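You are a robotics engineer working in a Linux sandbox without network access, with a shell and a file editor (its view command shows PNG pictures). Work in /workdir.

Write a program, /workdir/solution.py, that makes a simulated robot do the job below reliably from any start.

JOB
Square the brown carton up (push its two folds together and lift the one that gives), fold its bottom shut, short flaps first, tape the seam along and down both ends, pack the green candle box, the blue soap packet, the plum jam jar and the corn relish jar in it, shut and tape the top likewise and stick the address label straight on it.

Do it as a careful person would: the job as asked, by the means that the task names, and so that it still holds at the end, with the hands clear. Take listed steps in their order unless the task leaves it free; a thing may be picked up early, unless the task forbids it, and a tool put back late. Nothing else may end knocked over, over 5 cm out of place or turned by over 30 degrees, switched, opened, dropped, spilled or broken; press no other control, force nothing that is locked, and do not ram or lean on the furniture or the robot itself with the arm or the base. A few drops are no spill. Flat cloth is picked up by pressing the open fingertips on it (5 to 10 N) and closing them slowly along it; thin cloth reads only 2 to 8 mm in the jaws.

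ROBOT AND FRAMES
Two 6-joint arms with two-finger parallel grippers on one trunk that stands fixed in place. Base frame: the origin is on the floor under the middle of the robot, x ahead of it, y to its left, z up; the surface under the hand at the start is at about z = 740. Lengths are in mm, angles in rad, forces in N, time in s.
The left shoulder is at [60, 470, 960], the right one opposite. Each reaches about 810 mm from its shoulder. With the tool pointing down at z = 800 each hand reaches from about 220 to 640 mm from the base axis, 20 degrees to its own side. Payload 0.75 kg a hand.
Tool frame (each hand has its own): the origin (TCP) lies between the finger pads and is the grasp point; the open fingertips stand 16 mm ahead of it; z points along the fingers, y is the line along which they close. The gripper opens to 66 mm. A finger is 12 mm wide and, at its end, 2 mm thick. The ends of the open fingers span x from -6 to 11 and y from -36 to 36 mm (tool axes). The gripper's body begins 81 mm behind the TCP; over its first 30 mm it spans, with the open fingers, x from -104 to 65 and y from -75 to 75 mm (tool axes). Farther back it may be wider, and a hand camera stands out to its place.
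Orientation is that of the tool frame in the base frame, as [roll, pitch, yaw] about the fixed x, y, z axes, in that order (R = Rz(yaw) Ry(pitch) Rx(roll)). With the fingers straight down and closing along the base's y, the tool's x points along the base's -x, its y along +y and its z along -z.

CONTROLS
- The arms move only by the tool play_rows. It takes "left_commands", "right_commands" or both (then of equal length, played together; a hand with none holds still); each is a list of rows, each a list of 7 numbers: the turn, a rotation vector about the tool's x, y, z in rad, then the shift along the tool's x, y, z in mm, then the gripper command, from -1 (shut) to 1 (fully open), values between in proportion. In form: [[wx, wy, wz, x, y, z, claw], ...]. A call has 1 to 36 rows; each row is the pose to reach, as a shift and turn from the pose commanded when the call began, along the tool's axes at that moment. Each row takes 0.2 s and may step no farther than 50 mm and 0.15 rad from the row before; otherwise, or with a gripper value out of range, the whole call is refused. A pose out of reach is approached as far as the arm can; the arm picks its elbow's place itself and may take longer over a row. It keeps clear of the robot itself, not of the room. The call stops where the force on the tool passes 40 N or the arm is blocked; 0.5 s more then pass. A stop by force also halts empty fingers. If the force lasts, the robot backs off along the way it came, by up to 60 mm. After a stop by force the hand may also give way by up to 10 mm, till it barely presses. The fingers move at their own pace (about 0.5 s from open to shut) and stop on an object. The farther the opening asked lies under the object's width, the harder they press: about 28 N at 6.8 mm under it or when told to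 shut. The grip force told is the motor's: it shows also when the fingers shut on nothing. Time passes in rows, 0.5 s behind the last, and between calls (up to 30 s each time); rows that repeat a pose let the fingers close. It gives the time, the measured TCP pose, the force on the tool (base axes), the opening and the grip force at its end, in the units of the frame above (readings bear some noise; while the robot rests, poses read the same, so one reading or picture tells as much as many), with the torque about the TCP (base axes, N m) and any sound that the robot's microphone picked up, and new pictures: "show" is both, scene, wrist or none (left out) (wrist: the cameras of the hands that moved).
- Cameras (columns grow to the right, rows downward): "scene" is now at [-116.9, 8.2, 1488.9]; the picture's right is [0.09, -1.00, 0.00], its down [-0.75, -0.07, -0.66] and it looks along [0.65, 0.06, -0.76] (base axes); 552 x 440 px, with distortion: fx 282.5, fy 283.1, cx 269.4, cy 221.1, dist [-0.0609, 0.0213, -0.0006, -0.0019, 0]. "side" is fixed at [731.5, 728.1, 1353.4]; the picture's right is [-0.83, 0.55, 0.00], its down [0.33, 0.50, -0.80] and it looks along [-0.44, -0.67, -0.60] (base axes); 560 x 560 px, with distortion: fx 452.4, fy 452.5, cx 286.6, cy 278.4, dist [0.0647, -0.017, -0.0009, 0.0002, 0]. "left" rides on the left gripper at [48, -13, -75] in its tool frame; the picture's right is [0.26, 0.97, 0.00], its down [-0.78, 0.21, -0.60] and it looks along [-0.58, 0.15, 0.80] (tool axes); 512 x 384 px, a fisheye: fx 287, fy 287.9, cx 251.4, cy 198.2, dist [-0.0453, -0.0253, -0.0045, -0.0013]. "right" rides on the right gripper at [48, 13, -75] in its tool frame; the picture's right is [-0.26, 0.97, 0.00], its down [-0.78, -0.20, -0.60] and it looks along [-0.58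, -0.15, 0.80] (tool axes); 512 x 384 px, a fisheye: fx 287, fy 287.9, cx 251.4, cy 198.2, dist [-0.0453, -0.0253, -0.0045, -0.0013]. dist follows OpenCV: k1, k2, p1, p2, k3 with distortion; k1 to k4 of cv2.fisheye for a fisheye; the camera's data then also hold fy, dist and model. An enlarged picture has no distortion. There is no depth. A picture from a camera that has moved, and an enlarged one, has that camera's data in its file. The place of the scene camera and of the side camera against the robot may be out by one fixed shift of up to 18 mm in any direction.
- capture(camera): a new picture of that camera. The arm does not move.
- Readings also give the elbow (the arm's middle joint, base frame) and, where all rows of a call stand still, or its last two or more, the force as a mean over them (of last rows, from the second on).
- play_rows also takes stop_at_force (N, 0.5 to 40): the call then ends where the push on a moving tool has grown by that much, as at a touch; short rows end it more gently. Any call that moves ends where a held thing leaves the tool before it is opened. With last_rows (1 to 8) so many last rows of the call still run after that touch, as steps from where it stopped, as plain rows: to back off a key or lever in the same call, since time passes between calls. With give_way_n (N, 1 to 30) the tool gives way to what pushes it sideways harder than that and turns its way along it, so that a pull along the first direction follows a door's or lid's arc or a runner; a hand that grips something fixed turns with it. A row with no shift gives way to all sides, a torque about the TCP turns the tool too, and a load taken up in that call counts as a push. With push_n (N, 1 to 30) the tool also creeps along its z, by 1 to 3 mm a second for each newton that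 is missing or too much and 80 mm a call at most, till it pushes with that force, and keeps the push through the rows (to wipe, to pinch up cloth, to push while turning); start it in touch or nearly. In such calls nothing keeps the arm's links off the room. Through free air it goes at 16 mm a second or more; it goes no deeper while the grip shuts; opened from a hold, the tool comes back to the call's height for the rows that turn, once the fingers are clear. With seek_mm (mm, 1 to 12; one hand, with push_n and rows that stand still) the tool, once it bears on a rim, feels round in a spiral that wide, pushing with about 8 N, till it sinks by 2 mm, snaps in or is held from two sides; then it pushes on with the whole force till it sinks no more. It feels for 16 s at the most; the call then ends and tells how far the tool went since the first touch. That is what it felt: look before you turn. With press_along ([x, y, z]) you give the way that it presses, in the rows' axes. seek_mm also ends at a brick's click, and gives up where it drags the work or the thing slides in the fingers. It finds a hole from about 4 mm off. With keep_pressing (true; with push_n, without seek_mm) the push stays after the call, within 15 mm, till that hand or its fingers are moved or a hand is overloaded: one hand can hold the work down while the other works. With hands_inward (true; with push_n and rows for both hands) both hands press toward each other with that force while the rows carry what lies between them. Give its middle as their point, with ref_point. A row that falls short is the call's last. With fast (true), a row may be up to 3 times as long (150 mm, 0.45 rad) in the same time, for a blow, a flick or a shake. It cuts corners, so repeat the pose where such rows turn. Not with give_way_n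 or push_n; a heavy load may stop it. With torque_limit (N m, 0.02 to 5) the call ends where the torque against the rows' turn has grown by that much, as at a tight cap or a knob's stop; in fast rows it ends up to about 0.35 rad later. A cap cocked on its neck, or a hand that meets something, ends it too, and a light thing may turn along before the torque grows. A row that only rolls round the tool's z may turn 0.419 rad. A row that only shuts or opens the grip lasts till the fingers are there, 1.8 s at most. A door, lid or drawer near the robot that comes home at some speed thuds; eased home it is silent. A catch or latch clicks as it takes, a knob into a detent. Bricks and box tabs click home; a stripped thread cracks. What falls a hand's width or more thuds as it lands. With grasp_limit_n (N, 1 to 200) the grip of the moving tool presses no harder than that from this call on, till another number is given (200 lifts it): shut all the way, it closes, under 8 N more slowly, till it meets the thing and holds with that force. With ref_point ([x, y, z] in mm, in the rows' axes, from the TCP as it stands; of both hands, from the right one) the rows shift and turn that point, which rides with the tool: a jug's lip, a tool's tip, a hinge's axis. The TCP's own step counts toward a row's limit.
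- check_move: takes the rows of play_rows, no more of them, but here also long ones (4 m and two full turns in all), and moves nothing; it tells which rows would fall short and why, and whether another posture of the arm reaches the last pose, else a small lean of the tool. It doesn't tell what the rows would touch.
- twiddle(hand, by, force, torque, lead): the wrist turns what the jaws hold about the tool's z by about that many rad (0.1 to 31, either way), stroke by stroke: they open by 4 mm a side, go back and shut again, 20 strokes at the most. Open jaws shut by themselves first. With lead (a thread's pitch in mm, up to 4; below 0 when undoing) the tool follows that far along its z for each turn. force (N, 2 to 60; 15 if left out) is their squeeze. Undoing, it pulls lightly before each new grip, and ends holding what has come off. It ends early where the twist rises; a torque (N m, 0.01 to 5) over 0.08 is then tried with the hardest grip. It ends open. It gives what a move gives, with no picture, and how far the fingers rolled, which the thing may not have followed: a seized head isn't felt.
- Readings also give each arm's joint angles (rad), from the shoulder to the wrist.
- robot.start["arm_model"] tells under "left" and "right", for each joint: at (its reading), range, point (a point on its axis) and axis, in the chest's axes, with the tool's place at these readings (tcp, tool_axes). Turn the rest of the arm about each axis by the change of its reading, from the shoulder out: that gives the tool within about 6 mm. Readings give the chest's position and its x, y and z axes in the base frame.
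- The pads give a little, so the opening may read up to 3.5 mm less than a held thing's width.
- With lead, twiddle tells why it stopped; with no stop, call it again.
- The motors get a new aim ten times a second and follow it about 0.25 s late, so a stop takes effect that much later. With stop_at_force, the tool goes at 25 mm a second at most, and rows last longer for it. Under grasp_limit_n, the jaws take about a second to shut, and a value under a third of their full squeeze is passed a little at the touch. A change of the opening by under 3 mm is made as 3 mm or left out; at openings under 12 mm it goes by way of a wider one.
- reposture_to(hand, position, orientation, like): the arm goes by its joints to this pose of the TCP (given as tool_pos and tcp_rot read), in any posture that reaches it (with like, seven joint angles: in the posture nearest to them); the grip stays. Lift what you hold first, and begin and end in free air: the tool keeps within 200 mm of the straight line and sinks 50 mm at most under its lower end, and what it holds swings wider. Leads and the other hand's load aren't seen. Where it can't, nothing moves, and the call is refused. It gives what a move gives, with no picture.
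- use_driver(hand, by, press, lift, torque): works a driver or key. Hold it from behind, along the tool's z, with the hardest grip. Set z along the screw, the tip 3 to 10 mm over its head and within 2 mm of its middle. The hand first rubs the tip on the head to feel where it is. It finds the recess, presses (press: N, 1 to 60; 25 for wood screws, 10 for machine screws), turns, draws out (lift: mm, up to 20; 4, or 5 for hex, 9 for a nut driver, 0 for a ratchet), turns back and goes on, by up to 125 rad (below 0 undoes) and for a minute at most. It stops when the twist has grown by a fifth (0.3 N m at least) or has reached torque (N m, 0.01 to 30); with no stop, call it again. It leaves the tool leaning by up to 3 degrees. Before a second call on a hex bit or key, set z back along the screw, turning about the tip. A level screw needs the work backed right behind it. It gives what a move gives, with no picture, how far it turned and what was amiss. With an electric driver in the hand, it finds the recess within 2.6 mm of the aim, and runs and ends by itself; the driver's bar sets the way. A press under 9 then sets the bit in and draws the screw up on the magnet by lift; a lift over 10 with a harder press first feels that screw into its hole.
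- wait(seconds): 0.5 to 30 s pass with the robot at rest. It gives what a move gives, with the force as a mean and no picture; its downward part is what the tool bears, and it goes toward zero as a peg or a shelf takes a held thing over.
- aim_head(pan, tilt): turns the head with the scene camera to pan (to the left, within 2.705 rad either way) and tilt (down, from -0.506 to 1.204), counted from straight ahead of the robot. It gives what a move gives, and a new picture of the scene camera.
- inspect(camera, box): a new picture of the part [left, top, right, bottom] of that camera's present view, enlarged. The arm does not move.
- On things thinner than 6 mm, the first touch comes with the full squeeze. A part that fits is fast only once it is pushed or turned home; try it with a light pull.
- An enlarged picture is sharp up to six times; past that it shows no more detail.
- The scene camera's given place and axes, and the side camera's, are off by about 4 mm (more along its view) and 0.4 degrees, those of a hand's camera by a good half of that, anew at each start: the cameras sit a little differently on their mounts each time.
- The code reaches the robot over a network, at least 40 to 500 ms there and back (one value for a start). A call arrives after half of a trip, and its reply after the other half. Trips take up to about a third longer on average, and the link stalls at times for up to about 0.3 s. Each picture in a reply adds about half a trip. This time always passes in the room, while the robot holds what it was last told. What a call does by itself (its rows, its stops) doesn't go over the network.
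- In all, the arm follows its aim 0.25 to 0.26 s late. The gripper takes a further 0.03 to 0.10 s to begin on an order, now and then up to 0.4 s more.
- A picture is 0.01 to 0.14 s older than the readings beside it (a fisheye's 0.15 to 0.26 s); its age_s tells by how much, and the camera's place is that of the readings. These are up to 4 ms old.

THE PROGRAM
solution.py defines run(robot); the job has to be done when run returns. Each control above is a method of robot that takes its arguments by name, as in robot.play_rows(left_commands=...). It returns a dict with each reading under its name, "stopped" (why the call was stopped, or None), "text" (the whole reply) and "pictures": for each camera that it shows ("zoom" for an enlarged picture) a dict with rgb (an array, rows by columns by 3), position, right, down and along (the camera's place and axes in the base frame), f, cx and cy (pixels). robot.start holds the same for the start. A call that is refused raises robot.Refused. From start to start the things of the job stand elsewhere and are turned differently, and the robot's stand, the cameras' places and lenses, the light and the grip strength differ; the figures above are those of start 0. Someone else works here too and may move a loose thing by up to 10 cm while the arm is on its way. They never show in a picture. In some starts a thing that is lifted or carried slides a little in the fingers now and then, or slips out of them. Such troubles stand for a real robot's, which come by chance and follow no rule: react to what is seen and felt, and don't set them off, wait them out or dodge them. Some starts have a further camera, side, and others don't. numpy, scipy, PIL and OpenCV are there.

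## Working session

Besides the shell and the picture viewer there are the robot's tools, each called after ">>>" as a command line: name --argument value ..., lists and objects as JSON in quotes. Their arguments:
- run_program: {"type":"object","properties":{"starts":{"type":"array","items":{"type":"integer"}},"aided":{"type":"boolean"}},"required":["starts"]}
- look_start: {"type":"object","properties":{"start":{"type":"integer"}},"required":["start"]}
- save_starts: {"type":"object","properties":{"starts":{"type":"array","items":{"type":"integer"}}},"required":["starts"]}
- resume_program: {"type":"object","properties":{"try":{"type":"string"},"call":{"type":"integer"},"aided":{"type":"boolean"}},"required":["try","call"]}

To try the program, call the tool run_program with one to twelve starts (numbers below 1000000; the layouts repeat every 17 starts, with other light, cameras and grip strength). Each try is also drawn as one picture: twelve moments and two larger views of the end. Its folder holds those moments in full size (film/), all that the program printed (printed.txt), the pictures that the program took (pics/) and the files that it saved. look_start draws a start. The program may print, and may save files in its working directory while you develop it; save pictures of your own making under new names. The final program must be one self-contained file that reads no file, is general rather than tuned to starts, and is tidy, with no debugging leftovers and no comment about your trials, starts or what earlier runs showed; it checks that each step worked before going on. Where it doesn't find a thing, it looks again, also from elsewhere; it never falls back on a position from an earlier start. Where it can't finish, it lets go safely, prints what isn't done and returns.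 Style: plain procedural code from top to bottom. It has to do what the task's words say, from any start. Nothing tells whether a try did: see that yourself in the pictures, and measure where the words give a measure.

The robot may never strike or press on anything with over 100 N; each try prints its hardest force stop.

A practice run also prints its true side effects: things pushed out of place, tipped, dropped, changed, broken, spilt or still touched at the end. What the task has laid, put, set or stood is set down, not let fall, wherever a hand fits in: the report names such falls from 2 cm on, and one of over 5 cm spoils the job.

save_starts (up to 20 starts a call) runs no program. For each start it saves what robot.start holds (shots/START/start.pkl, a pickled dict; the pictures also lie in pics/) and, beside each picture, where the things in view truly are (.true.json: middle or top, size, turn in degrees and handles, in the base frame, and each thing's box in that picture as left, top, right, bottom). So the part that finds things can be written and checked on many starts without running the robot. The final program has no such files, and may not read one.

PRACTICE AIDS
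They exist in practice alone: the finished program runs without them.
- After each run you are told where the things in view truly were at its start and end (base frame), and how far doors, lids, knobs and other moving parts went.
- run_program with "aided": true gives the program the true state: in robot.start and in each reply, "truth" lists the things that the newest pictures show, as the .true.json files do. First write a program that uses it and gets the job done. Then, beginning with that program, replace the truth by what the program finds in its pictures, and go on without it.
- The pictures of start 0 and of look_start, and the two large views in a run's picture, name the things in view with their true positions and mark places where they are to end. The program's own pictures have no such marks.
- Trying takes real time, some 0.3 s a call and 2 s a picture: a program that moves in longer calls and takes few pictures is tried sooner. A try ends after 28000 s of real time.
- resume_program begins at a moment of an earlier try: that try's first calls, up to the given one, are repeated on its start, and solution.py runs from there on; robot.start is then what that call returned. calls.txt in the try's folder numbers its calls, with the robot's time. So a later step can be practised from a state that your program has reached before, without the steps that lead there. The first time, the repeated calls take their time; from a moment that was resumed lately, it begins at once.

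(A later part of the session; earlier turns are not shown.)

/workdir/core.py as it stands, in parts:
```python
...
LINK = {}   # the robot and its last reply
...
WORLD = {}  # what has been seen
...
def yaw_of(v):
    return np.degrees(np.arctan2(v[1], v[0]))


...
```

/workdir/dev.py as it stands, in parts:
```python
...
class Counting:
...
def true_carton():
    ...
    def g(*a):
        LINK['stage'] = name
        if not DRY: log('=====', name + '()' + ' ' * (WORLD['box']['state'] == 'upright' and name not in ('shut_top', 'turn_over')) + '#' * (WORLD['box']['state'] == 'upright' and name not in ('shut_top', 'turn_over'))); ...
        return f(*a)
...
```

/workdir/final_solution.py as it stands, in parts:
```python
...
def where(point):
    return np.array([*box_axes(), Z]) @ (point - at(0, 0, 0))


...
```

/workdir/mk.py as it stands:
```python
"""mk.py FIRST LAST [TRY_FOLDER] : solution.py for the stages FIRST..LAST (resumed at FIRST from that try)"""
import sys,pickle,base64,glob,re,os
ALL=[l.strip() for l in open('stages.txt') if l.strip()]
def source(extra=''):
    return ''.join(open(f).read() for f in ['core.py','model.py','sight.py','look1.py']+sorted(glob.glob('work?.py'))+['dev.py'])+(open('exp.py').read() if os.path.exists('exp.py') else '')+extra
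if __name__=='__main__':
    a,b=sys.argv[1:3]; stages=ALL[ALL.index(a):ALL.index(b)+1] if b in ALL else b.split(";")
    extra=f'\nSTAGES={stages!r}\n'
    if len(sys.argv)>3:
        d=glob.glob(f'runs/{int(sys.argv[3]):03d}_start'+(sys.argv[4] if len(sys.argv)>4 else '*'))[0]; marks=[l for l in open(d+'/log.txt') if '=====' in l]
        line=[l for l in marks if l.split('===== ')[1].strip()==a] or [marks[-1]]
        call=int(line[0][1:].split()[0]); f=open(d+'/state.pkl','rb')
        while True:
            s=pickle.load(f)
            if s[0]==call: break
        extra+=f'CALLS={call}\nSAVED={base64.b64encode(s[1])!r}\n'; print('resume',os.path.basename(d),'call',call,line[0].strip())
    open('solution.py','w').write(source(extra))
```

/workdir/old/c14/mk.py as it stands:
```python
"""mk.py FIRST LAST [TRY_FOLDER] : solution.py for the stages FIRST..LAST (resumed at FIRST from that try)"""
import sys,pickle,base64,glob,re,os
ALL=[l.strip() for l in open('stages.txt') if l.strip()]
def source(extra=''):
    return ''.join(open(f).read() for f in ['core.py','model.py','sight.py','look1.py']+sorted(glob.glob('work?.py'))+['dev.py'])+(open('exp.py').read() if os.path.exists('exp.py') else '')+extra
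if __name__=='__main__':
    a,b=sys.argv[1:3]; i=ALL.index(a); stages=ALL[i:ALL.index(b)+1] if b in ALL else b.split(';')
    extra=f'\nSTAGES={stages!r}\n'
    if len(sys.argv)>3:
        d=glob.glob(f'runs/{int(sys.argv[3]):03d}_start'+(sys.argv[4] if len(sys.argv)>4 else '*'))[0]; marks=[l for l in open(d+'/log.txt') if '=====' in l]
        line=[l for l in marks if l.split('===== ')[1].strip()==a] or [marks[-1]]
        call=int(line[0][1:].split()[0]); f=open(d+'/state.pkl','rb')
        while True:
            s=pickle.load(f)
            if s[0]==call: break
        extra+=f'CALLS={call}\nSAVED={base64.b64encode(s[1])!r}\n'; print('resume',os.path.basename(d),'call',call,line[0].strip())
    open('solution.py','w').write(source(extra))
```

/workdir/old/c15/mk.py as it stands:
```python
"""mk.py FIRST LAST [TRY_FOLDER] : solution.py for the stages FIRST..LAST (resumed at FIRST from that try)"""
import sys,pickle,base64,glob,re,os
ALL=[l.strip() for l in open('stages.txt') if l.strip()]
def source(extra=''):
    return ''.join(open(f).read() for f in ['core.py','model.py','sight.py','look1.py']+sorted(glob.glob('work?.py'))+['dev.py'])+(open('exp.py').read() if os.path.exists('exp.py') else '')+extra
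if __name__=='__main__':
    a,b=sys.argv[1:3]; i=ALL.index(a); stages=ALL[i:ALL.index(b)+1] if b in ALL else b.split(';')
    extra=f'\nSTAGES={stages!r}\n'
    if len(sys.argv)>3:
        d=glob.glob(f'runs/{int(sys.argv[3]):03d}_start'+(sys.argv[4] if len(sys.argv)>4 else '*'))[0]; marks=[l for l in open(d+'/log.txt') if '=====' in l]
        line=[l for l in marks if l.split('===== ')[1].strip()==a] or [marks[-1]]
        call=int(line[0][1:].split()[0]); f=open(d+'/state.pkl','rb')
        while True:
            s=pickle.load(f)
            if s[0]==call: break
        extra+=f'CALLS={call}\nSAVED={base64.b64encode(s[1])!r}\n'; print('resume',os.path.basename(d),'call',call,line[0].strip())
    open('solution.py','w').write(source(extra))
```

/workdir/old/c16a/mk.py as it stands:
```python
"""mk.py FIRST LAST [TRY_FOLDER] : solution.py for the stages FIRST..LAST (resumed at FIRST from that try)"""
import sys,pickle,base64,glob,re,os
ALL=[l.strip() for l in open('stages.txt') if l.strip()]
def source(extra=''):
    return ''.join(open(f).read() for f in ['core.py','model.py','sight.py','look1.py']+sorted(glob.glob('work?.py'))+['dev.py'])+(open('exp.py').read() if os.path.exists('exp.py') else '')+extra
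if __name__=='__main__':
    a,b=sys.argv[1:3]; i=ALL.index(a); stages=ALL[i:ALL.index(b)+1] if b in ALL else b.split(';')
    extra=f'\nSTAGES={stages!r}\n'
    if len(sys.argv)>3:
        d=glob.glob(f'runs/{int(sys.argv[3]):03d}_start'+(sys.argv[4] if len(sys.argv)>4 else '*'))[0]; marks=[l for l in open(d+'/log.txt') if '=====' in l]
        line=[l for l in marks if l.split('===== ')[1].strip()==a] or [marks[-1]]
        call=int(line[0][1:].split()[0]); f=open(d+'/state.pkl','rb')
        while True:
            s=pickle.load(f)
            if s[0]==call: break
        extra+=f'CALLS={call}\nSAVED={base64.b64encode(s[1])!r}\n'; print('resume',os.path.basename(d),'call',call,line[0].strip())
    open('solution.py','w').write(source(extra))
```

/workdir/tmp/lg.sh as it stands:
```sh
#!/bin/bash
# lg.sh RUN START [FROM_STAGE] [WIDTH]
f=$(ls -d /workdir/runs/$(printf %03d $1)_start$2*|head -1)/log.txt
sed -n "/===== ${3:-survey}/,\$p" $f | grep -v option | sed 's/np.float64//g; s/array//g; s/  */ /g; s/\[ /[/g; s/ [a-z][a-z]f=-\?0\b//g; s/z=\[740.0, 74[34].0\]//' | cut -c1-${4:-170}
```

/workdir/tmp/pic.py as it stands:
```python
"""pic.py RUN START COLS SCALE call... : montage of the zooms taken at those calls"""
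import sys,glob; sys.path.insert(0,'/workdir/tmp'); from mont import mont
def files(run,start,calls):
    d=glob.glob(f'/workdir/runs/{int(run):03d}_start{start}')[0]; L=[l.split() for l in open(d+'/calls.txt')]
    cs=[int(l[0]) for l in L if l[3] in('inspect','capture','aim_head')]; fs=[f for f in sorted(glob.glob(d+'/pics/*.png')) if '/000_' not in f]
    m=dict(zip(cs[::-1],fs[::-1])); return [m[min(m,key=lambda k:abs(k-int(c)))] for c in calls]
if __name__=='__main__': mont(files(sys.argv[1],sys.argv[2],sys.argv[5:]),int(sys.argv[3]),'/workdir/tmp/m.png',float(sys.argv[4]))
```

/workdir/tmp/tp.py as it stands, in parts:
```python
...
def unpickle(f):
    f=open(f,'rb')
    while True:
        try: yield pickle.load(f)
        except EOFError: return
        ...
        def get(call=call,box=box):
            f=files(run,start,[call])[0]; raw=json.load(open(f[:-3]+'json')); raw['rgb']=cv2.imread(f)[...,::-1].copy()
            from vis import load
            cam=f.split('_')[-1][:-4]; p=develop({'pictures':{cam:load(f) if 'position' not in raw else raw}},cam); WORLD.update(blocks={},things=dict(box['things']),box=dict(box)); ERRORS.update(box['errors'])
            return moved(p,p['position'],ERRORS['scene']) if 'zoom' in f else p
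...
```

```bash
cd /workdir && tmp/lg.sh 97 78 turn_for_taping 170 | head -95
```

```text
[207 345.1] ===== turn_for_taping
[209 349.4] look [388. 20.] yaw 36 wall 89 m 0.92 err [-8. -3. -1. 1.] lbf=89 rbf=93
[218 358.7] look [390. 5.] yaw 35 wall 88 m 0.93 err [-8. -2. -1. 1.] lbf=89 rbf=92
[218 358.7] ===== seal
[218 358.7] ===== fold_long_flaps()
[221 370.2] look [390. 4.] yaw 35 wall 88 m 0.91 err [-8. -3. -1. 1.] lbf=89 rbf=92
[224 377.1] folded l: e=[0.4 -1.1 10.2] F=[-1. 2. 7.] gap=0 r: e=[10.2 -6.4 11.2] F=[3. -3. 6.] gap=0
[225 377.1] true [401. 6.] yaw 36 wall 89 bbf=89 btf=2 fbf=87 lbf=90 rbf=92
[228 381.7] holding l: e=[0.2 -1.8 7.1] F=[0. -0. 6.] gap=0 r: e=[9.1 -4. 15.9] F=[9. 6. 8.] gap=66
[230 383.5] look [390. 7.] yaw 34 wall 90 m 0.93 err [-7. -2. -0. 0.] bbf=88 fbf=90 lbf=90 rbf=92
[230 383.5] marks [13259. 12195. 10821.]
[230 383.5] ===== take_gun()
[234 398.5] saw tape [619. 270. -98.] m 0.88 err [-3. -10. -0.]
[240 411.8] gun up l: e=[1.5 1.5 -20.9] F=[-0. -0. -7.] gap=23 r: e=[6.4 -2.6 16. ] F=[5. 2. 8.] gap=66
[240 411.8] ===== tape_near_end()
[241 417.4] roller [-161. 27. 14.] lag [1, -1, 12] F [-2, -6, 4] 21.6 
[249 423.3] held [3. -7. 4. 0. -0. -3.] m 0.48 roller [-181. -2. -25.] err c [-13. 16. 23.] h [-5. 6. 21.]
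[252 425.1] held [3. -7. 3. -1. -2. -2.] m 0.52 roller [-161. -2. -20.] err c [-14. 13. 22.] h [-8. 7. 20.]
[255 426.7] held [5. -8. 1. 0. -1. -2.] m 0.51 roller [-166. 6. -21.] err c [-15. 16. 20.] h [-8. 8. 19.]
[256 428.9] roller [-151. 2. -55.] lag [6, 0, 0] F [4, 6, 6] 21.6 
[257 431.7] roller [-95. 6. -21.] lag [12, -3, 2] F [5, 0, 9] 25.5 
[260 433.9] held [6. -9. -0. 1. -2. -4.] m 0.47 roller [-172. -1. -21.] err c [-15. 18. 26.] h [-8. 10. 24.]
[264 436.4] held [6. -9. -1. 2. -3. -4.] m 0.45 roller [-161. 1. -19.] err c [-15. 18. 25.] h [-10. 11. 24.]
[266 437.2] held [8. -10. -2. 3. -5. -3.] m 0.47 roller [-162. -1. -22.] err c [-15. 17. 23.] h [-12. 12. 22.]
[267 439.5] roller [-151. 4. -55.] lag [5, -1, -1] F [5, 6, 6] 21.6 
[268 442.5] roller [-84. 4. -18.] lag [12, -2, 2] F [7, 0, 9] 27.0 
[271 444.8] held [8. -10. -3. 3. -2. -4.] m 0.40 roller [-171. 13. -21.] err c [-16. 21. 33.] h [-11. 12. 30.]
[273 445.8] held [7. -10. -2. 2. -2. -4.] m 0.40 roller [-167. 5. -18.] err c [-17. 21. 32.] h [-10. 12. 31.]
[274 448.0] roller [-155. 5. -58.] lag [7, -1, 3] F [5, 6, 6] 21.6 
[275 451.2] roller [-79. 5. -18.] lag [14, -2, 5] F [7, 1, 9] 28.2 
[276 455.4] roller [-131. 8. 20.] lag [8, -1, 4] F [3, 0, 8] 22.8 
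[276 455.4] ===== tape_along()
[277 455.4] look [388. 4.] yaw 33 wall 90 m 0.91 err [-8. -3. -1. 0.] bbf=90 fbf=90 lbf=91 rbf=92
[281 457.9] held [53. -10. 3. -3. -5. -10.] m 0.71 roller [-138. -14. -18.] err c [-7. 3. -5.] h [-5. 1. -5.]
[282 457.9] !! ['heard: rip']
[286 461.8] held [52. -6. 2. -1. -6. 1.] m 0.57 roller [-66. 4. 33.] err c [-8. 5. -2.] h [-8. 4. -3.]
[290 464.6] held [53. -5. 2. -1. -6. 0.] m 0.66 roller [-112. 8. 24.] err c [-9. 5. -1.] h [-7. 4. -2.]
[291 465.4] roller [-110. 8. 23.] lag [0, 1, -1] F [0, 0, 1] 21.6 
[292 466.2] roller [-113. 7. 19.] lag [1, 0, -1] F [0, 0, 1] 21.6 
[293 467.0] roller [-113. 7. 15.] lag [2, 1, -1] F [0, 1, 1] 21.6 
[294 467.8] roller [-113. 6. 13.] lag [1, 1, -3] F [0, 2, 1] 21.6 
[295 468.5] roller [-113. 5. 12.] lag [1, 0, -6] F [0, 2, -1] 21.6 
[296 469.3] roller [-112. 4. 12.] lag [0, -1, -10] F [1, 0, -5] 21.6 
[297 470.0] roller [-112. 3. 12.] lag [0, -2, -14] F [0, 0, -6] 21.6 
[298 470.8] roller [-112. 1. 11.] lag [0, -3, -17] F [0, 2, -7] 21.6 
[299 471.6] roller [-112. 0. 11.] lag [0, -3, -21] F [0, 1, -10] 21.6 
[300 471.6] !! ['heard: rip']
[300 472.9] roller [-96. 2. 11.] lag [1, -5, -21] F [2, 7, -3] 21.6 heard: rip
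[302 475.9] !! ['heard: rip']
[302 477.7] roller [-53. 2. 11.] lag [1, -5, -21] F [2, 5, -3] 21.6 heard: rip
[303 477.7] !! ['heard: rip']
[303 479.4] roller [-14. 1. 11.] lag [2, -3, -21] F [2, -6, -5] 21.6 heard: rip
[304 479.4] !! ['heard: rip']
[304 481.2] roller [28. 2. 11.] lag [2, -3, -21] F [2, -5, -5] 21.6 heard: rip
[305 481.2] !! ['heard: rip']
[305 483.0] roller [68. 1. 11.] lag [2, -3, -20] F [3, -4, -4] 21.6 heard: rip
[306 483.0] !! ['heard: rip']
[306 484.8] roller [109. 2. 10.] lag [3, -3, -20] F [4, -4, -4] 21.6 heard: rip
[306 484.8] ===== tape_far_end()
[307 484.8] look [388. 5.] yaw 34 wall 91 m 0.89 err [-7. -2. -0. 1.] bbf=90 fbf=91 lbf=95 rbf=96
[309 491.5] look [388. 5.] yaw 34 wall 91 m 0.89 err [-7. -2. -0. 1.] bbf=90 fbf=91 lbf=95 rbf=96
[312 496.0] roller [123. 2. 29.] lag [-2, -1, 0] F [2, -6, 5] 21.6 
[313 502.4] roller [152. 1. 16.] lag [-1, 0, 0] F [7, -5, 3] 21.6 
[314 502.4] held [51. 0. 4. 1. -7. 0.] m 0.63 roller [154. -6. 8.] err c [-6. -0. -3.] h [-6. 0. -2.]
[318 504.9] held [49. 2. 5. 1. -7. 1.] m 0.62 roller [155. -0. 3.] err c [-3. -2. -5.] h [-3. -1. -4.]
[323 508.0] held [47. 4. 6. 1. -7. 1.] m 0.64 roller [154. 0. 6.] err c [-1. -3. -6.] h [-1. -2. -5.]
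[324 510.7] roller [119. -1. 7.] lag [-2, 0, -5] F [-6, 6, 4] 21.6 
[325 511.5] roller [119. -1. 7.] lag [-2, -1, -5] F [-6, 6, 5] 21.6 
[326 515.0] roller [120. -3. 7.] lag [-3, 0, -8] F [-7, 5, 5] 21.6 
[327 515.8] roller [120. -3. 7.] lag [-3, 0, -8] F [-6, 6, 5] 21.6 
[328 515.8] !! ['heard: rip']
[328 519.4] roller [142. 1. -13.] lag [-23, -12, -6] F [-16, 5, 7] 21.6 heard: rip
[329 520.1] roller [142. 1. -12.] lag [-23, -12, -6] F [-16, 5, 6] 21.6 
[330 520.1] !! ['heard: rip, rip']
[330 523.1] roller [140. 0. -55.] lag [-21, -12, -5] F [-4, -5, 0] 21.9 heard: rip, rip
[332 529.1] !! ['heard: snap']
[332 535.0] roller [118. 2. -35.] lag [-10, -5, -5] F [-8, 6, 5] 23.7 heard: snap
[333 538.0] roller [162. 33. 50.] lag [-2, -3, 1] F [-2, 2, 6] 24.0 
[334 539.2] ===== put_gun_back()
[337 542.0] held [50. 1. 2. 2. -5. 2.] m 0.66 roller [293. 98. 21.] err c [-8. 0. -1.] h [-3. 1. -2.]
[349 578.2] look [387. 9.] yaw 34 wall 90 m 0.92 err [-8. -2. -0. -1.] 
[349 578.2] tape [22. 4. -0. 14. 12. 12. 12. 12. 12. 12. 13. 11. 12. 12. 11. 11. 11. 10. 10.]
[349 578.2] tape [21. 21. 20.]
[349 578.2] TROUBLE the tape does not cover the seam and both ends seal:2239
[356 586.6] marks [7610. 7183. 5518.]
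[357 586.6] look [387. 8.] yaw 34 wall 90 m 0.94 err [-7. -2. -0. 0.] 
[358 586.6] saw tape [597. 269. -98.] m 0.67
[358 586.6] saw candle [360. 249. -20.] m 0.54 err [-4. -4. -1.]
[358 586.6] saw soap [457. 398. -54.] m 0.59 err [-2. -0. -1.]
[358 586.6] saw jam [342. 354. 0.] m 0.57 err [-5. -3. 0.]
[358 586.6] saw relish [481. 296. -0.] m 0.67 err [-7. -3. 0.]
[358 586.6] ===== fold_long_flaps()
[361 598.5] look [387. 8.] yaw 34 wall 90 m 0.93 err [-7. -2. -0. 0.] bbf=90 fbf=90 lbf=92 rbf=93
[365 606.2] folded l: e=[2.7 -0.5 8.8] F=[-0. 2. 8.] gap=0 r: e=[2.5 1.7 9.8] F=[1. -3. 12.] gap=0
[366 606.2] true [396. 11.] yaw 34 wall 90 bbf=90 fbf=90 lbf=92 rbf=93
```

```bash
cd /workdir && tmp/lg.sh 97 78 turn_for_taping 150 | sed -n '96,$p' | grep -E "held|tape \[|TROUBLE|=====|stopped|saw tape" | awk 'NR<70' | cut -c1-130
```

```text
[370 612.0] ===== take_gun()
[374 623.3] saw tape [599. 269. -98.] m 0.89 err [-2. -9. 0.]
[380 636.9] ===== tape_near_end()
[387 646.7] held [2. -3. 5. -2. 1. -0.] m 0.81 roller [-170. 2. -22.] err c [-7. 3. -5.] h [-5. 3. -6.]
[389 647.5] held [4. -2. 6. -3. 2. -0.] m 0.83 roller [-166. 5. -20.] err c [-7. 3. -6.] h [-4. -0. -7.]
[392 656.3] ===== tape_along()
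[398 659.6] held [7. -2. 4. -3. -5. -1.] m 0.78 roller [-114. -14. 24.] err c [-6. 4. -4.] h [-5. 1. -5.]
[401 661.4] held [7. -3. 4. -3. -4. -1.] m 0.76 roller [-114. 10. 25.] err c [-7. 4. -5.] h [-4. 1. -5.]
[418 682.5] ===== tape_far_end()
[426 699.1] held [3. -1. 3. 1. -7. -0.] m 0.63 roller [154. -9. 14.] err c [-7. 0. -2.] h [-7. 1. -1.]
[430 701.8] held [2. 0. 4. 1. -7. -0.] m 0.61 roller [152. -1. 6.] err c [-6. -1. -3.] h [-5. 1. -2.]
[439 726.7] ===== put_gun_back()
[442 729.2] held [4. -1. 2. -1. -4. 2.] m 0.66 roller [294. 83. 24.] err c [-7. 3. -3.] h [-1. 1. -4.]
[454 765.1] tape [19. 3. -0. 13. 13. 12. 11. 11. 11. 12. 12. 11. 12. 11. 11. 11. 11. 10. 11.]
[454 765.1] tape [20. 21. 20.]
[454 765.1] TROUBLE the tape does not cover the seam and both ends seal:2239
[463 773.6] saw tape [596. 271. -101.] m 0.65
[463 773.6] ===== fold_long_flaps()
[477 800.2] ===== take_gun()
[481 811.7] saw tape [598. 270. -101.] m 0.91 err [-3. -8. 0.]
[487 825.3] ===== tape_near_end()
[495 836.0] held [2. -4. 4. -2. 2. 1.] m 0.73 roller [-169. 8. -21.] err c [-8. 4. -4.] h [-7. 2. -5.]
[497 836.9] held [4. -2. 4. -4. 2. 1.] m 0.79 roller [-165. 4. -22.] err c [-6. 3. -7.] h [-5. 1. -8.]
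[500 845.7] ===== tape_along()
[503 846.6] held [7. -3. 1. -4. -5. -0.] m 0.77 roller [-115. -13. 22.] err c [-6. 5. -5.] h [-5. 2. -5.]
[506 848.5] held [7. -3. 2. -4. -4. -1.] m 0.74 roller [-113. 9. 26.] err c [-7. 5. -4.] h [-5. 2. -5.]
[523 869.4] ===== tape_far_end()
[534 888.7] held [5. 2. 3. 1. -8. 1.] m 0.62 roller [157. -20. 9.] err c [-3. -2. -5.] h [-4. -1. -4.]
[538 891.3] held [4. 3. 4. 1. -8. 1.] m 0.61 roller [153. -0. 7.] err c [-2. -3. -6.] h [-3. -1. -4.]
[549 920.8] ===== put_gun_back()
[553 923.9] held [10. -0. 2. 1. -8. 2.] m 0.71 roller [289. 49. 21.] err c [-7. 1. -3.] h [0. 0. -5.]
[565 960.2] tape [14. 0. 0. 12. 12. 12. 11. 12. 12. 11. 11. 12. 11. 12. 11. 10. 11. 10. 10.]
[565 960.2] tape [22. 20. 21.]
[565 960.2] TROUBLE the tape does not cover the seam and both ends seal:2239
[574 968.8] saw tape [601. 270. -96.] m 0.63
[574 968.8] ===== fold_long_flaps()
[585 993.0] ===== take_gun()
[589 1004.9] saw tape [603. 270. -95.] m 0.92 err [-2. -8. -0.]
[595 1018.4] ===== tape_near_end()
[604 1029.9] held [4. -3. 2. -5. -1. 1.] m 0.63 roller [-171. 1. -24.] err c [-6. 4. -7.] h [-6. 2. -7.]
[607 1031.9] held [5. -2. 3. -5. -0. 1.] m 0.70 roller [-164. 3. -21.] err c [-5. 3. -8.] h [-5. -0. -9.]
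[610 1040.7] ===== tape_along()
[613 1041.7] !! ['the right forearm leant on something, up to 6 N', 'heard: rip', 'stopped in row 1 (left hand): the arm was block
[613 1042.8] TROUBLE stopped in row 1 (left hand): the arm was blocked; the commanded pose is now the measured one seal:2236 tape_
[618 1048.5] ===== put_gun_back()
[619 1048.5] !! ['heard: snap', 'stopped in row 10 (left hand): the arm was blocked; the commanded pose is now the measured one']
[622 1053.3] ===== put_gun_back()
[623 1053.3] !! ['stopped in row 7 (left hand): the arm was blocked; the commanded pose is now the measured one']
[626 1057.8] ===== put_gun_back()
[627 1057.8] !! ['stopped in row 5 (left hand): the arm was blocked; the commanded pose is now the measured one']
[635 1080.8] TROUBLE given up
```

```bash
cd /workdir && tmp/lg.sh 97 79 "take_gun()" 130 | grep -v '!! \[.heard' | grep -vE "roller \[-11[0-9]\." | head -60
```

```text
[207 345.1] ===== take_gun()
[211 357.8] saw tape [518. 444. -100.] m 0.62 err [1. -1. -0.]
[219 373.9] gun up l: e=[0.8 0.5 -12.4] F=[1. -1. -9.] gap=22 r: e=[2.4 0.2 15. ] F=[3. 3. 8.] gap=65
[219 373.9] ===== tape_near_end()
[220 380.1] roller [-160. 24. 9.] lag [2, 0, 17] F [-5, -6, 5] 21.7 
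[227 385.8] held [6. -4. -1. -4. 4. 1.] m 0.64 roller [-168. 18. -23.] err c [-8. 5. -5.] h [-7. 2. -6.]
[230 387.8] held [7. -3. -0. -4. 3. 1.] m 0.73 roller [-164. 1. -22.] err c [-8. 4. -7.] h [-7. 1. -8.]
[231 390.2] roller [-141. 3. -55.] lag [1, 0, 0] F [4, 7, 6] 21.7 
[232 393.0] roller [-93. 7. -18.] lag [11, -5, 0] F [6, 0, 8] 25.1 heard: rip
[233 396.9] ===== tape_along()
[234 396.9] look [369. 1.] yaw 44 wall 89 m 0.81 err [-6. -1. 0. 1.] bbf=90 fbf=90 lbf=92 rbf=91
[249 409.1] roller [-94. 4. 7.] lag [0, -4, -22] F [4, 5, -2] 21.7 heard: rip
[251 413.9] roller [-51. 4. 7.] lag [0, -5, -22] F [3, 5, -3] 21.7 heard: rip
[252 415.7] roller [-10. 3. 8.] lag [1, -5, -22] F [3, 5, -2] 21.7 heard: rip
[253 417.6] roller [30. 4. 8.] lag [1, -4, -22] F [2, 5, -4] 21.7 heard: rip
[254 419.4] roller [73. 3. 8.] lag [1, -4, -22] F [1, 6, -3] 21.7 heard: rip
[255 421.2] roller [116. 1. 8.] lag [1, -3, -22] F [1, -3, -8] 21.7 heard: rip
[255 421.2] ===== tape_far_end()
[256 421.2] look [377. 3.] yaw 46 wall 88 m 0.80 err [-2. -2. 2. -0.] bbf=90 fbf=90 lbf=96 rbf=93
[258 427.9] look [378. 4.] yaw 46 wall 89 m 0.79 err [-2. -1. 2. -0.] bbf=90 fbf=90 lbf=96 rbf=93
[262 433.6] roller [122. 1. 34.] lag [1, -2, -4] F [0, 0, 8] 21.7 
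[263 439.5] roller [152. -1. 24.] lag [-2, 2, -4] F [3, -4, 2] 21.7 
[264 439.5] held [5. -1. -4. 1. -6. 2.] m 0.48 roller [161. -12. 13.] err c [-3. 2. -2.] h [-3. 5. 0.]
[268 442.3] held [2. -0. -2. 0. -5. 1.] m 0.42 roller [154. -0. 12.] err c [1. 2. -2.] h [-0. 3. -2.]
[269 445.1] roller [120. -2. 10.] lag [-3, 0, -9] F [-3, 4, 3] 21.7 heard: rip
[270 446.0] roller [120. -2. 10.] lag [-3, 0, -9] F [-2, 4, 3] 21.7 
[271 449.6] roller [121. -3. 6.] lag [-4, 0, -10] F [-4, 5, 2] 21.7 heard: rip, rip
[272 450.4] roller [121. -3. 6.] lag [-4, 0, -10] F [-3, 5, 3] 21.7 
[273 454.0] roller [120. -4. 0.] lag [-3, 1, -10] F [-3, 5, 1] 22.0 heard: rip, rip
[274 454.8] roller [120. -4. 0.] lag [-3, 1, -10] F [-3, 4, 2] 22.0 
[275 458.6] roller [121. -4. -5.] lag [-4, 0, -11] F [-3, 5, 2] 22.6 heard: rip, rip
[276 459.4] roller [121. -3. -5.] lag [-4, 0, -11] F [-4, 4, 2] 22.6 
[277 463.0] roller [120. -4. -13.] lag [-4, 0, -11] F [-4, 5, 2] 23.2 heard: rip, rip
[278 463.8] roller [120. -4. -13.] lag [-3, 0, -11] F [-3, 4, 2] 23.2 
[279 466.2] roller [120. -7. -37.] lag [-4, 3, -14] F [1, -4, -7] 25.4 
[280 473.3] roller [165. 1. 24.] lag [1, 0, 2] F [-1, 1, 8] 21.7 heard: rip, rip
[281 476.9] roller [149. 1. 14.] lag [2, 0, 3] F [3, -5, 3] 21.7 
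[282 476.9] held [3. 2. -1. 1. -5. 1.] m 0.47 roller [149. -0. 9.] err c [1. -0. -4.] h [1. 2. -3.]
[285 479.0] held [2. 2. -1. 1. -5. 1.] m 0.45 roller [153. 0. 9.] err c [3. -1. -3.] h [3. 2. -3.]
[286 481.9] roller [120. -2. 7.] lag [-3, 0, -6] F [-2, 5, 3] 21.7 
[287 482.8] roller [120. -3. 7.] lag [-2, 0, -7] F [-3, 3, 5] 21.7 
[288 486.4] roller [121. -3. 3.] lag [-4, -1, -8] F [-3, 4, 2] 21.7 
[289 487.2] roller [121. -3. 3.] lag [-4, -1, -8] F [-3, 5, 3] 21.7 
[290 490.8] roller [121. -4. -2.] lag [-4, 0, -9] F [-3, 5, 2] 22.0 
[291 491.6] roller [121. -4. -2.] lag [-4, 0, -9] F [-4, 5, 1] 22.0 
[292 495.3] roller [121. -4. -9.] lag [-4, 0, -9] F [-3, 5, 3] 22.6 
[293 496.1] roller [121. -4. -9.] lag [-4, 0, -9] F [-2, 6, 2] 22.6 
[294 499.7] roller [121. -4. -15.] lag [-4, 0, -9] F [-3, 4, 2] 22.9 
[295 500.5] roller [121. -4. -15.] lag [-4, 0, -9] F [-3, 4, 2] 22.9 
[296 502.9] roller [120. -6. -39.] lag [-4, 2, -12] F [2, -4, -7] 25.4 
[297 509.8] roller [166. 0. 23.] lag [0, 0, 3] F [-1, 1, 7] 21.7 
[298 513.4] roller [150. 0. 12.] lag [2, 1, 5] F [2, -4, 2] 21.7 
[299 513.4] held [3. 3. -0. 1. -5. 1.] m 0.45 roller [149. -1. 9.] err c [3. -0. -5.] h [2. 1. -3.]
[301 514.6] held [2. 3. 0. 1. -5. 1.] m 0.47 roller [152. -2. 6.] err c [3. -1. -5.] h [3. 1. -4.]
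[302 517.4] roller [120. -2. 5.] lag [-3, 0, -5] F [-3, 5, 3] 21.7 
[303 518.2] roller [120. -2. 5.] lag [-3, 0, -5] F [-3, 4, 3] 21.7 
[304 521.8] roller [120. -4. 2.] lag [-3, 0, -7] F [-3, 5, 3] 21.7 
[305 522.7] roller [120. -4. 2.] lag [-3, 0, -7] F [-3, 4, 3] 21.7 
[306 526.3] roller [121. -3. -3.] lag [-4, 0, -8] F [-3, 5, 2] 22.0 
[307 527.1] roller [121. -3. -3.] lag [-4, 0, -8] F [-2, 4, 3] 22.0 
```

```bash
cd /workdir && tmp/lg.sh 97 79 "put_gun_back()" 170 | head -24; for s in 84 80 68; do echo "## $s"; tmp/lg.sh 97 $s "take_gun()" 150 | grep -E -B4 -A3 "TROUBLE" | head -40; done
```

```text
[316 553.1] ===== put_gun_back()
[317 553.1] !! ['heard: snap']
[321 558.4] held [13. -2. -8. 0. -6. -7.] m 0.54 roller [343. 202. 16.] err c [-10. 7. -1.] h [1. 6. -6.]
[333 594.7] look [415. 31.] yaw 46 wall 89 m 0.84 err [-8. -0. -0. 1.] 
[333 594.7] tape [0. -0. 1. 8. 9. 8. 8. 8. 7. 7. 7. 7. 7. 7. 6. 6. 7. 6. 7.]
[333 594.7] tape [0. -1. -1.]
[333 594.7] TROUBLE the tape does not cover the seam and both ends seal:2239
[340 603.5] marks [7886. 7612. 5952.]
[341 603.5] look [415. 31.] yaw 46 wall 89 m 0.83 err [-8. -1. -0. 0.] 
[342 603.5] saw tape [511. 448. -100.] m 0.72 err [-4. -1. 0.]
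[342 603.5] saw candle [351. 439. -91.] m 0.69 err [-8. 2. 1.]
[342 603.5] saw soap [355. 341. -180.] m 0.62 err [-8. 1. 1.]
[342 603.5] saw jam [275. 440. -0.] m 0.61 err [-7. 0. 0.]
[342 603.5] saw relish [264. 311. 0.] m 0.56 err [-9. -1. 0.]
[342 603.5] ===== fold_long_flaps()
[343 608.6] TROUBLE the right hand cannot reach [551. -3. 997.] seal:2235 g:2369 fold_long_flaps:1539 approach:527 choose:2310 choose:456
[350 619.0] marks [7852. 7579. 5937.]
[351 619.0] look [415. 31.] yaw 46 wall 89 m 0.84 err [-8. -1. -0. 0.] 
[352 619.0] saw tape [511. 449. -100.] m 0.73 err [-4. -0. 0.]
[352 619.0] saw candle [351. 439. -91.] m 0.68 err [-8. 2. 1.]
[352 619.0] saw soap [355. 341. -179.] m 0.62 err [-8. 1. 2.]
[352 619.0] saw jam [275. 440. -0.] m 0.64 err [-7. 0. 0.]
[352 619.0] saw relish [284. 327. 0.] m 0.46 err [11. 15. 0.]
[352 619.0] ===== fold_long_flaps()
## 84
[530 1107.8] held [12. -1. -15. 0. -2. -4.] m 0.61 roller [439. 194. 99.] err c [-11. 1. -4.] h [1. 1. -8.]
[542 1147.7] look [339. 7.] yaw 40 wall 90 m 0.89 err [-3. -2. -1. 1.] 
[542 1147.7] tape [18. 18. 17. 16. 16. 17. 16. 14. 12. 11. 11. 11. 10. 9. 10. 9. 9. 9. 10.]
[542 1147.7] tape [21. 1. -0.]
[542 1147.7] TROUBLE the tape does not cover the seam and both ends seal:2239
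[549 1158.6] marks [5905. 5598. 3703.]
[550 1158.6] look [339. 7.] yaw 40 wall 90 m 0.91 err [-4. -3. -1. 1.] 
[551 1158.6] saw tape [589. 492. -94.] m 0.76 err [4. -6. -0.]
## 80
[467 984.8] held [-2. -9. 19. -2. 4. 5.] m 0.60 roller [-158. 1. -9.] err c [-3. 20. 9.] h [-9. 28. 12.]
[472 989.9] held [1. -10. 25. -1. 6. 5.] m 0.68 roller [-169. -0. -15.] err c [-4. 17. 8.] h [-7. 22. 9.]
[473 992.5] roller [-141. 3. -38.] lag [1, 1, -1] F [3, 4, 7] 21.6 
[474 992.5] !! ['stopped in row 5 (left hand): the held thing left the tool; the commanded pose is now the measured one']
[474 994.9] TROUBLE stopped in row 5 (left hand): the held thing left the tool; the commanded pose is now the measured one seal:2236 tape_seam:1814 g:
[480 1008.0] !! ["left hand out of reach, approached as far as the arm can: row 19 (row 19: the arm can't take that pose from this posture; short by 8
[482 1018.8] marks [4835. 5221. 3440.]
[483 1018.8] look [375. -3.] yaw 44 wall 91 m 0.79 err [-3. 8. -0. 3.] 
--
[495 1043.6] true [381. -9.] yaw 44 wall 91 btf=68 ftf=90 ltf=90 rtf=90
[502 1054.0] holding l: e=[1.7 -1.1 9.7] F=[-2. 1. 8.] gap=0 r: e=[3.2 7.5 33.1] F=[2. 1. 3.] gap=66
[504 1056.1] look [376. -4.] yaw 44 wall 92 m 0.89 err [-5. 5. -0. 1.] btf=71 ftf=73 ltf=90 rtf=89
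[504 1056.1] marks [8321. 8272. 6875.]
[504 1056.1] TROUBLE the long flaps are not held shut seal:2235 g:2369 fold_long_flaps:1541 hold_seam:1534
[511 1073.7] marks [4898. 5169. 3394.]
[512 1073.7] look [375. -4.] yaw 44 wall 92 m 0.76 err [-3. 7. 0. 4.] 
[513 1073.7] saw tape [199. -54. -19.] m 0.26
--
[530 1108.1] holding l: e=[-1.1 -2.6 9.9] F=[-5. 2. 10.] gap=0 r: e=[-2.7 4.4 25.7] F=[2. 3. 4.] gap=66
[532 1110.2] look [376. -4.] yaw 44 wall 92 m 0.91 err [-5. 4. 0. 1.] btf=78 ftf=79 ltf=90 rtf=89
[532 1110.2] marks [8451. 8202. 6870.]
[532 1110.2] ===== take_gun() #
[532 1110.2] TROUBLE the left hand cannot reach [143. -54. 831.] seal:2236 tape_seam:1813 g:2369 take_gun:1623 grip:1599 approach:527 choose:2310 choo
[539 1127.7] marks [4871. 5243. 3468.]
[540 1127.7] look [376. -4.] yaw 44 wall 92 m 0.74 err [-2. 8. -0. 4.] 
[541 1127.7] saw tape [199. -54. -20.] m 0.25
--
[551 1151.7] true [381. -9.] yaw 44 wall 91 btf=68 ftf=90 ltf=90 rtf=90
[558 1162.0] holding l: e=[-0.9 -4.4 9.8] F=[-5. 5. 11.] gap=0 r: e=[-1. 8.6 33.1] F=[2. 2. 4.] gap=66
[560 1164.1] look [377. -4.] yaw 44 wall 92 m 0.89 err [-5. 5. -0. 1.] btf=72 ftf=71 ltf=90 rtf=89
[560 1164.1] marks [8295. 8303. 6893.]
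[560 1164.1] TROUBLE the long flaps are not held shut seal:2235 g:2369 fold_long_flaps:1541 hold_seam:1534
[566 1181.6] TROUBLE given up
[566 1181.6] END
[567 1181.6] true [378. -12.] yaw 44 wall 88 
[568 1181.6] true [378. -12.] yaw 44 wall 88 
## 68
[537 937.2] roller [165. 32. 49.] lag [0, -1, 1] F [-2, 5, 6] 22.4 
[538 938.4] ===== put_gun_back() #
[541 941.7] held [8. -1. -11. 1. -12. -5.] m 0.58 roller [395. 93. 106.] err c [-9. 7. -6.] h [3. 6. -9.]
[543 943.4] !! ['heard: thud', 'stopped in row 5 (left hand): the held thing left the tool; the commanded pose is now the measured one']
[543 945.4] TROUBLE stopped in row 5 (left hand): the held thing left the tool; the commanded pose is now the measured one seal:2236 tape_seam:1818 g:
[551 964.8] marks [6129. 5977. 4064.]
[552 964.8] look [355. 10.] yaw 40 wall 94 m 0.94 err [-1. 6. -1. 7.] 
[553 964.8] saw tape [445. 285. -8.] m 0.68 err [-1. 1. 1.]
```

```bash
cd /workdir && export OMP_NUM_THREADS=1 && cat > tmp/tc.py <<'E'
"""tc.py RUN START first last : true carton at each picture"""
import sys; sys.path.insert(0,'/workdir/tmp')
from tp import *
run,start,a,b=map(int,sys.argv[1:5]); d=glob.glob(f'/workdir/runs/{run:03d}_start{start}')[0]
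for call,stage,truth,arms,box in unpickle(d+'/truth.pkl'):
    if a<=call<=b:
        WORLD['box']=box; LINK['last_truth']=truth; t=true_carton(); g={x['name']:x for x in truth}.get('red tape gun')
        print(call,stage,*( [where(t[0])[:2].round(),round(yaw_of(t[1])),t[3]] if t else []), *([where(np.array(g['centre'])).round(),g['yaw'],g['tilt']] if g else []),round(arms['left'][1],1))
E
python3 tmp/tc.py 97 79 225 335; python3 tmp/pic.py 97 79 3 0.6 230 234 258 268 282 301; head -3 runs/097_start79/calls.txt
```

```text
227 tape_near_end [ 4. -5.] 44 bbf=90 fbf=90 lbf=92 rbf=91 [-203.   -5.  124.] 167.0 87 21.7
230 tape_near_end [ 4. -5.] 44 bbf=90 fbf=90 lbf=92 rbf=91 [-199.   -8.  129.] -115.0 91 21.7
234 tape_along [ 4. -5.] 44 bbf=90 fbf=90 lbf=92 rbf=91 [-150.   -9.  170.] -76.0 97 21.7
236 tape_along [ 5. -4.] 44 bbf=90 fbf=90 lbf=92 rbf=91 [-140.   -7.  174.] -86.0 97 21.7
238 tape_along [ 5. -4.] 44 bbf=90 fbf=90 lbf=92 rbf=91 [-140.   -3.  177.] -131.0 91 21.7
256 tape_far_end [11. -4.] 44 bbf=90 fbf=90 lbf=96 rbf=93 [104.  -1. 162.] -124.0 93 21.7
258 tape_far_end [ 3. -1.] 44 bbf=90 fbf=90 lbf=96 rbf=93 [ 97.   1. 162.] -124.0 93 21.7
264 tape_far_end [ 51. -11.] 46 bbf=90 fbf=90 rbf=93 [301.  -5.  74.] -133.0 92 21.7
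268 tape_far_end [ 51. -11.] 46 bbf=90 fbf=90 lbf=96 rbf=93 [296.  -4.  60.] -136.0 88 21.7
282 tape_far_end [ 51. -12.] 46 bbf=90 fbf=90 lbf=94 rbf=92 [286.  -3.  70.] -136.0 87 21.7
285 tape_far_end [ 51. -12.] 46 bbf=90 fbf=90 lbf=94 rbf=92 [292.  -1.  60.] -136.0 88 21.7
299 tape_far_end [ 51. -12.] 46 bbf=90 fbf=90 lbf=94 rbf=92 [285.  -3.  71.] -136.0 87 21.7
301 tape_far_end [ 51. -12.] 46 bbf=90 fbf=90 lbf=94 rbf=92 [290.  -2.  62.] -136.0 88 21.7
321 put_gun_back [338. 211. 165.] -87.0 96 21.7
330 put_gun_back [ 51. -13.] 46 bbf=90 fbf=90 lbf=94 rbf=92 65.7
333 put_gun_back [ 51. -13.] 46  [ 414.  213. -158.] -100.0 0 65.7
1 2.2 s play_rows
2 9.7 s play_rows
3 10.8 s aim_head
```

View /workdir/tmp/m.png

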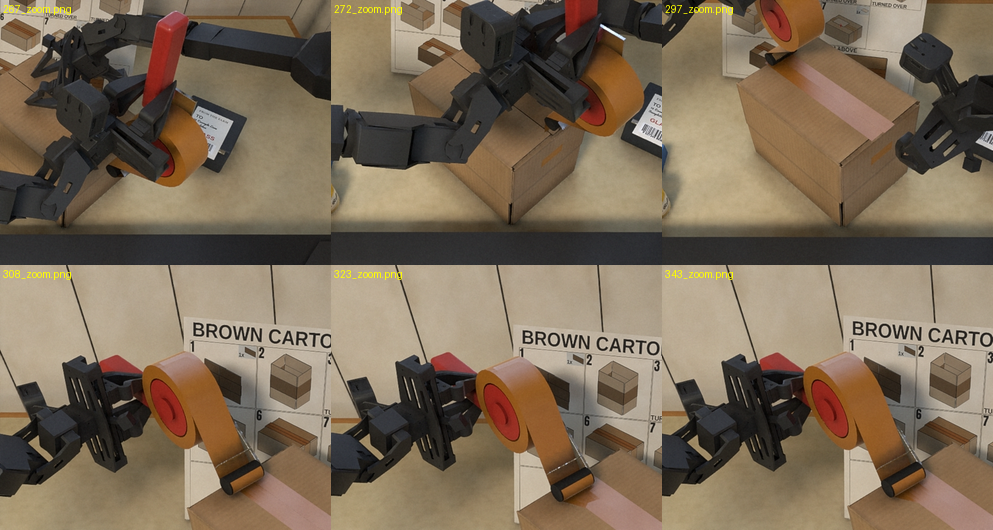

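```bash
cd /workdir && export OMP_NUM_THREADS=1 && tmp/lg.sh 97 78 turn_for_taping 150 | grep -E "^\[(39[0-9]|49[89]|50[0-3]|60[89]|61[0-3]) " | grep -v held; python3 tmp/pic.py 97 78 3 0.6 349 393 454 501 565 611; grep -h "roller" runs/09[347]_start*/log.txt | grep -E "roller \[ *-[0-9]+\. +-?[0-9]+\. +-[12][0-9]\.\]" | grep -E "\[ *-(7|8|9|10)[0-9]\." | sed 's/.*roller//; s/  */ /g; s/heard://; s/lag.*F/F/' | tr '\n' ';'
```

```text
[390 649.8] roller [-142. 2. -54.] lag [1, 0, -1] F [4, 6, 6] 21.6 
[391 649.8] !! ['heard: rip']
[391 652.6] roller [-95. 6. -19.] lag [12, -4, 2] F [6, -1, 9] 24.9 heard: rip
[392 656.3] roller [-116. 5. 25.] lag [1, 0, -1] F [3, 6, 6] 21.6 
[392 656.3] ===== tape_along()
[393 656.3] look [393. 4.] yaw 37 wall 91 m 0.88 err [-7. -3. -1. 1.] bbf=90 fbf=90 lbf=92 rbf=93
[498 839.2] roller [-139. 3. -55.] lag [0, 0, 0] F [3, 6, 6] 21.9 
[499 839.2] !! ['heard: rip']
[499 841.9] roller [-93. 8. -20.] lag [12, -4, 3] F [6, 0, 9] 24.9 heard: rip
[500 845.7] roller [-116. 5. 24.] lag [1, 0, 1] F [3, 6, 5] 21.6 
[500 845.7] ===== tape_along()
[501 845.7] look [402. 6.] yaw 41 wall 91 m 0.94 err [-7. -3. -1. 1.] bbf=90 fbf=90 lbf=92 rbf=92
[608 1034.1] roller [-139. 4. -53.] lag [-2, 0, -2] F [4, 7, 5] 21.6 
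[609 1034.1] !! ['heard: rip']
[609 1036.9] roller [-90. 9. -17.] lag [8, -5, 0] F [5, 0, 8] 24.9 heard: rip
[610 1036.9] !! ['the right forearm leant on something, up to 7 N']
[610 1040.7] roller [-132. 12. -0.] lag [18, 1, 25] F [11, 9, 10] 21.6 
[610 1040.7] ===== tape_along()
[611 1040.7] look [418. 9.] yaw 49 wall 90 m 0.90 err [-8. -4. -0. -0.] bbf=90 fbf=90 lbf=91 rbf=92
[612 1040.7] !! ['the right forearm leant on something, up to 4 N']
[613 1041.7] !! ['the right forearm leant on something, up to 6 N', 'heard: rip', 'stopped in row 1 (left hand): the arm was blocked; the commanded po
[613 1042.8] TROUBLE stopped in row 1 (left hand): the arm was blocked; the commanded pose is now the measured one seal:2236 tape_seam:1815 g:2369 tap
 [-86. 2. -18.] F [4, 0, 9] 25.8  rip; [-88. 1. -15.] F [4, 2, 10] 25.8  rip; [-92. 3. -17.] F [5, -1, 8] 25.1  rip, rip; [-94. 1. -14.] F [7, 4, 8] 24.8  rip; [-93. 4. -17.] F [4, -1, 9] 24.9  rip; [-92. 2. -18.] F [6, 0, 9] 25.0  rip, rip; [-96. 1. -14.] F [7, 3, 9] 24.4  rip, rip; [-92. 1. -17.] F [6, 1, 9] 24.9  rip, rip; [-94. -0. -16.] F [6, 0, 8] 24.6  rip; [-92. 4. -21.] F [5, -2, 8] 25.2  rip, rip; [-93. 1. -16.] F [7, 4, 9] 24.6  rip; [-85. 2. -16.] F [5, -1, 8] 26.2 ; [-75. 5. -19.] F [4, 0, 8] 27.4  rip; [-84. 3. -16.] F [4, -1, 10] 26.0  rip; [-88. 1. -17.] F [5, 0, 10] 25.1  rip, rip; [-92. 2. -19.] F [5, 0, 9] 24.6  rip; [-92. 4. -16.] F [7, 2, 8] 24.6  rip; [-94. 3. -17.] F [6, -1, 9] 24.0  rip, rip; [-95. -2. -17.] F [8, 2, 10] 24.7  rip; [-91. -0. -20.] F [5, 1, 8] 25.1  rip; [-91. 1. -15.] F [6, -2, 8] 25.0  rip; [-92. 2. -17.] F [5, 1, 8] 24.9  rip, rip; [-94. -2. -15.] F [7, 5, 9] 24.9  rip; [-96. 2. -13.] F [5, -1, 9] 24.5  rip; [-96. -0. -13.] F [8, 3, 9] 24.5  rip; [-83. 4. -17.] F [4, 1, 8] 25.6  rip; [-90. 4.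 -17.] F [6, 0, 8] 25.0  rip, rip; [-92. 7. -16.] F [6, 1, 9] 25.0  rip; [-94. 4. -17.] F [5, 0, 9] 24.8  rip, rip; [-92. 7. -17.] F [7, 1, 8] 24.6  rip; [-91. 5. -21.] F [5, -1, 9] 25.0  rip, rip; [-91. 5. -15.] F [3, 0, 8] 24.6  rip; [-92. 8. -13.] F [5, -1, 8] 25.1  rip, rip; [-91. 6. -11.] F [7, 4, 8] 25.0  rip; [-91. 5. -18.] F [5, 0, 9] 24.8  rip, rip; [-93. 6. -14.] F [6, 1, 7] 24.5  rip, rip; [-92. 4. -17.] F [6, 1, 9] 25.2  rip, rip; [-93. 7. -16.] F [7, 3, 8] 24.6  rip; [-94. 6. -20.] F [6, 0, 9] 24.8  rip, rip; [-94. 6. -16.] F [5, -1, 8] 24.6  rip; [-96. 6. -19.] F [6, 1, 9] 24.8  rip, rip; [-94. 8. -17.] F [7, 1, 10] 24.6  rip; [-93. 5. -16.] F [6, -1, 9] 25.1  rip, rip; [-90. 6. -16.] F [5, 0, 8] 25.1  rip; [-96. 4. -17.] F [6, -1, 9] 24.6  rip, rip; [-95. 7. -14.] F [9, 3, 8] 24.6  rip; [-87. 5. -16.] F [4, 0, 8] 25.3  rip, rip; [-86. 4. -14.] F [5, 2, 9] 25.3  rip; [-90. 6. -18.] F [5, 1, 8] 25.2  rip, rip; [-89. 7. -15.] F [6, 1, 8] 24.8  rip; [-92. 4. -17.] F [5, 1, 8] 25.0  rip, rip; [-91. 8. -15.] F [7, 1, 8] 24.7  rip; [-96. 5. -19.] F [6, -1, 9] 24.6  rip, rip; [-95. 6. -14.] F [9, 3, 8] 24.6  rip; [-92. 6. -15.] F [6, 0, 8] 24.6  rip, rip; [-91. 5. -13.] F [5, 0, 8] 24.9  rip, rip; [-95. 6. -21.] F [5, 0, 9] 25.5 ; [-84. 4. -18.] F [7, 0, 9] 27.0 ; [-79. 5. -18.] F [7, 1, 9] 28.2 ; [-95. 6. -19.] F [6, -1, 9] 24.9  rip; [-93. 8. -20.] F [6, 0, 9] 24.9  rip; [-90. 9. -17.] F [5, 0, 8] 24.9  rip; [-93. 7. -18.] F [6, 0, 8] 25.1  rip; [-96. 7. -18.] F [6, 0, 9] 24.4  rip, rip; [-93. 4. -15.] F [6, 0, 8] 25.4  rip, rip; [-92. 6. -17.] F [5, -1, 7] 25.0  rip; [-94. 4. -20.] F [6, 0, 9] 25.0  rip, rip; [-96. 7. -15.] F [6, 0, 9] 24.8  rip; [-90. 6. -16.] F [5, 0, 9] 25.3  rip; [-91. 6. -16.] F [6, -1, 8] 25.0  rip; [-92. 5. -17.] F [6, 1, 8] 25.0  rip;
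```

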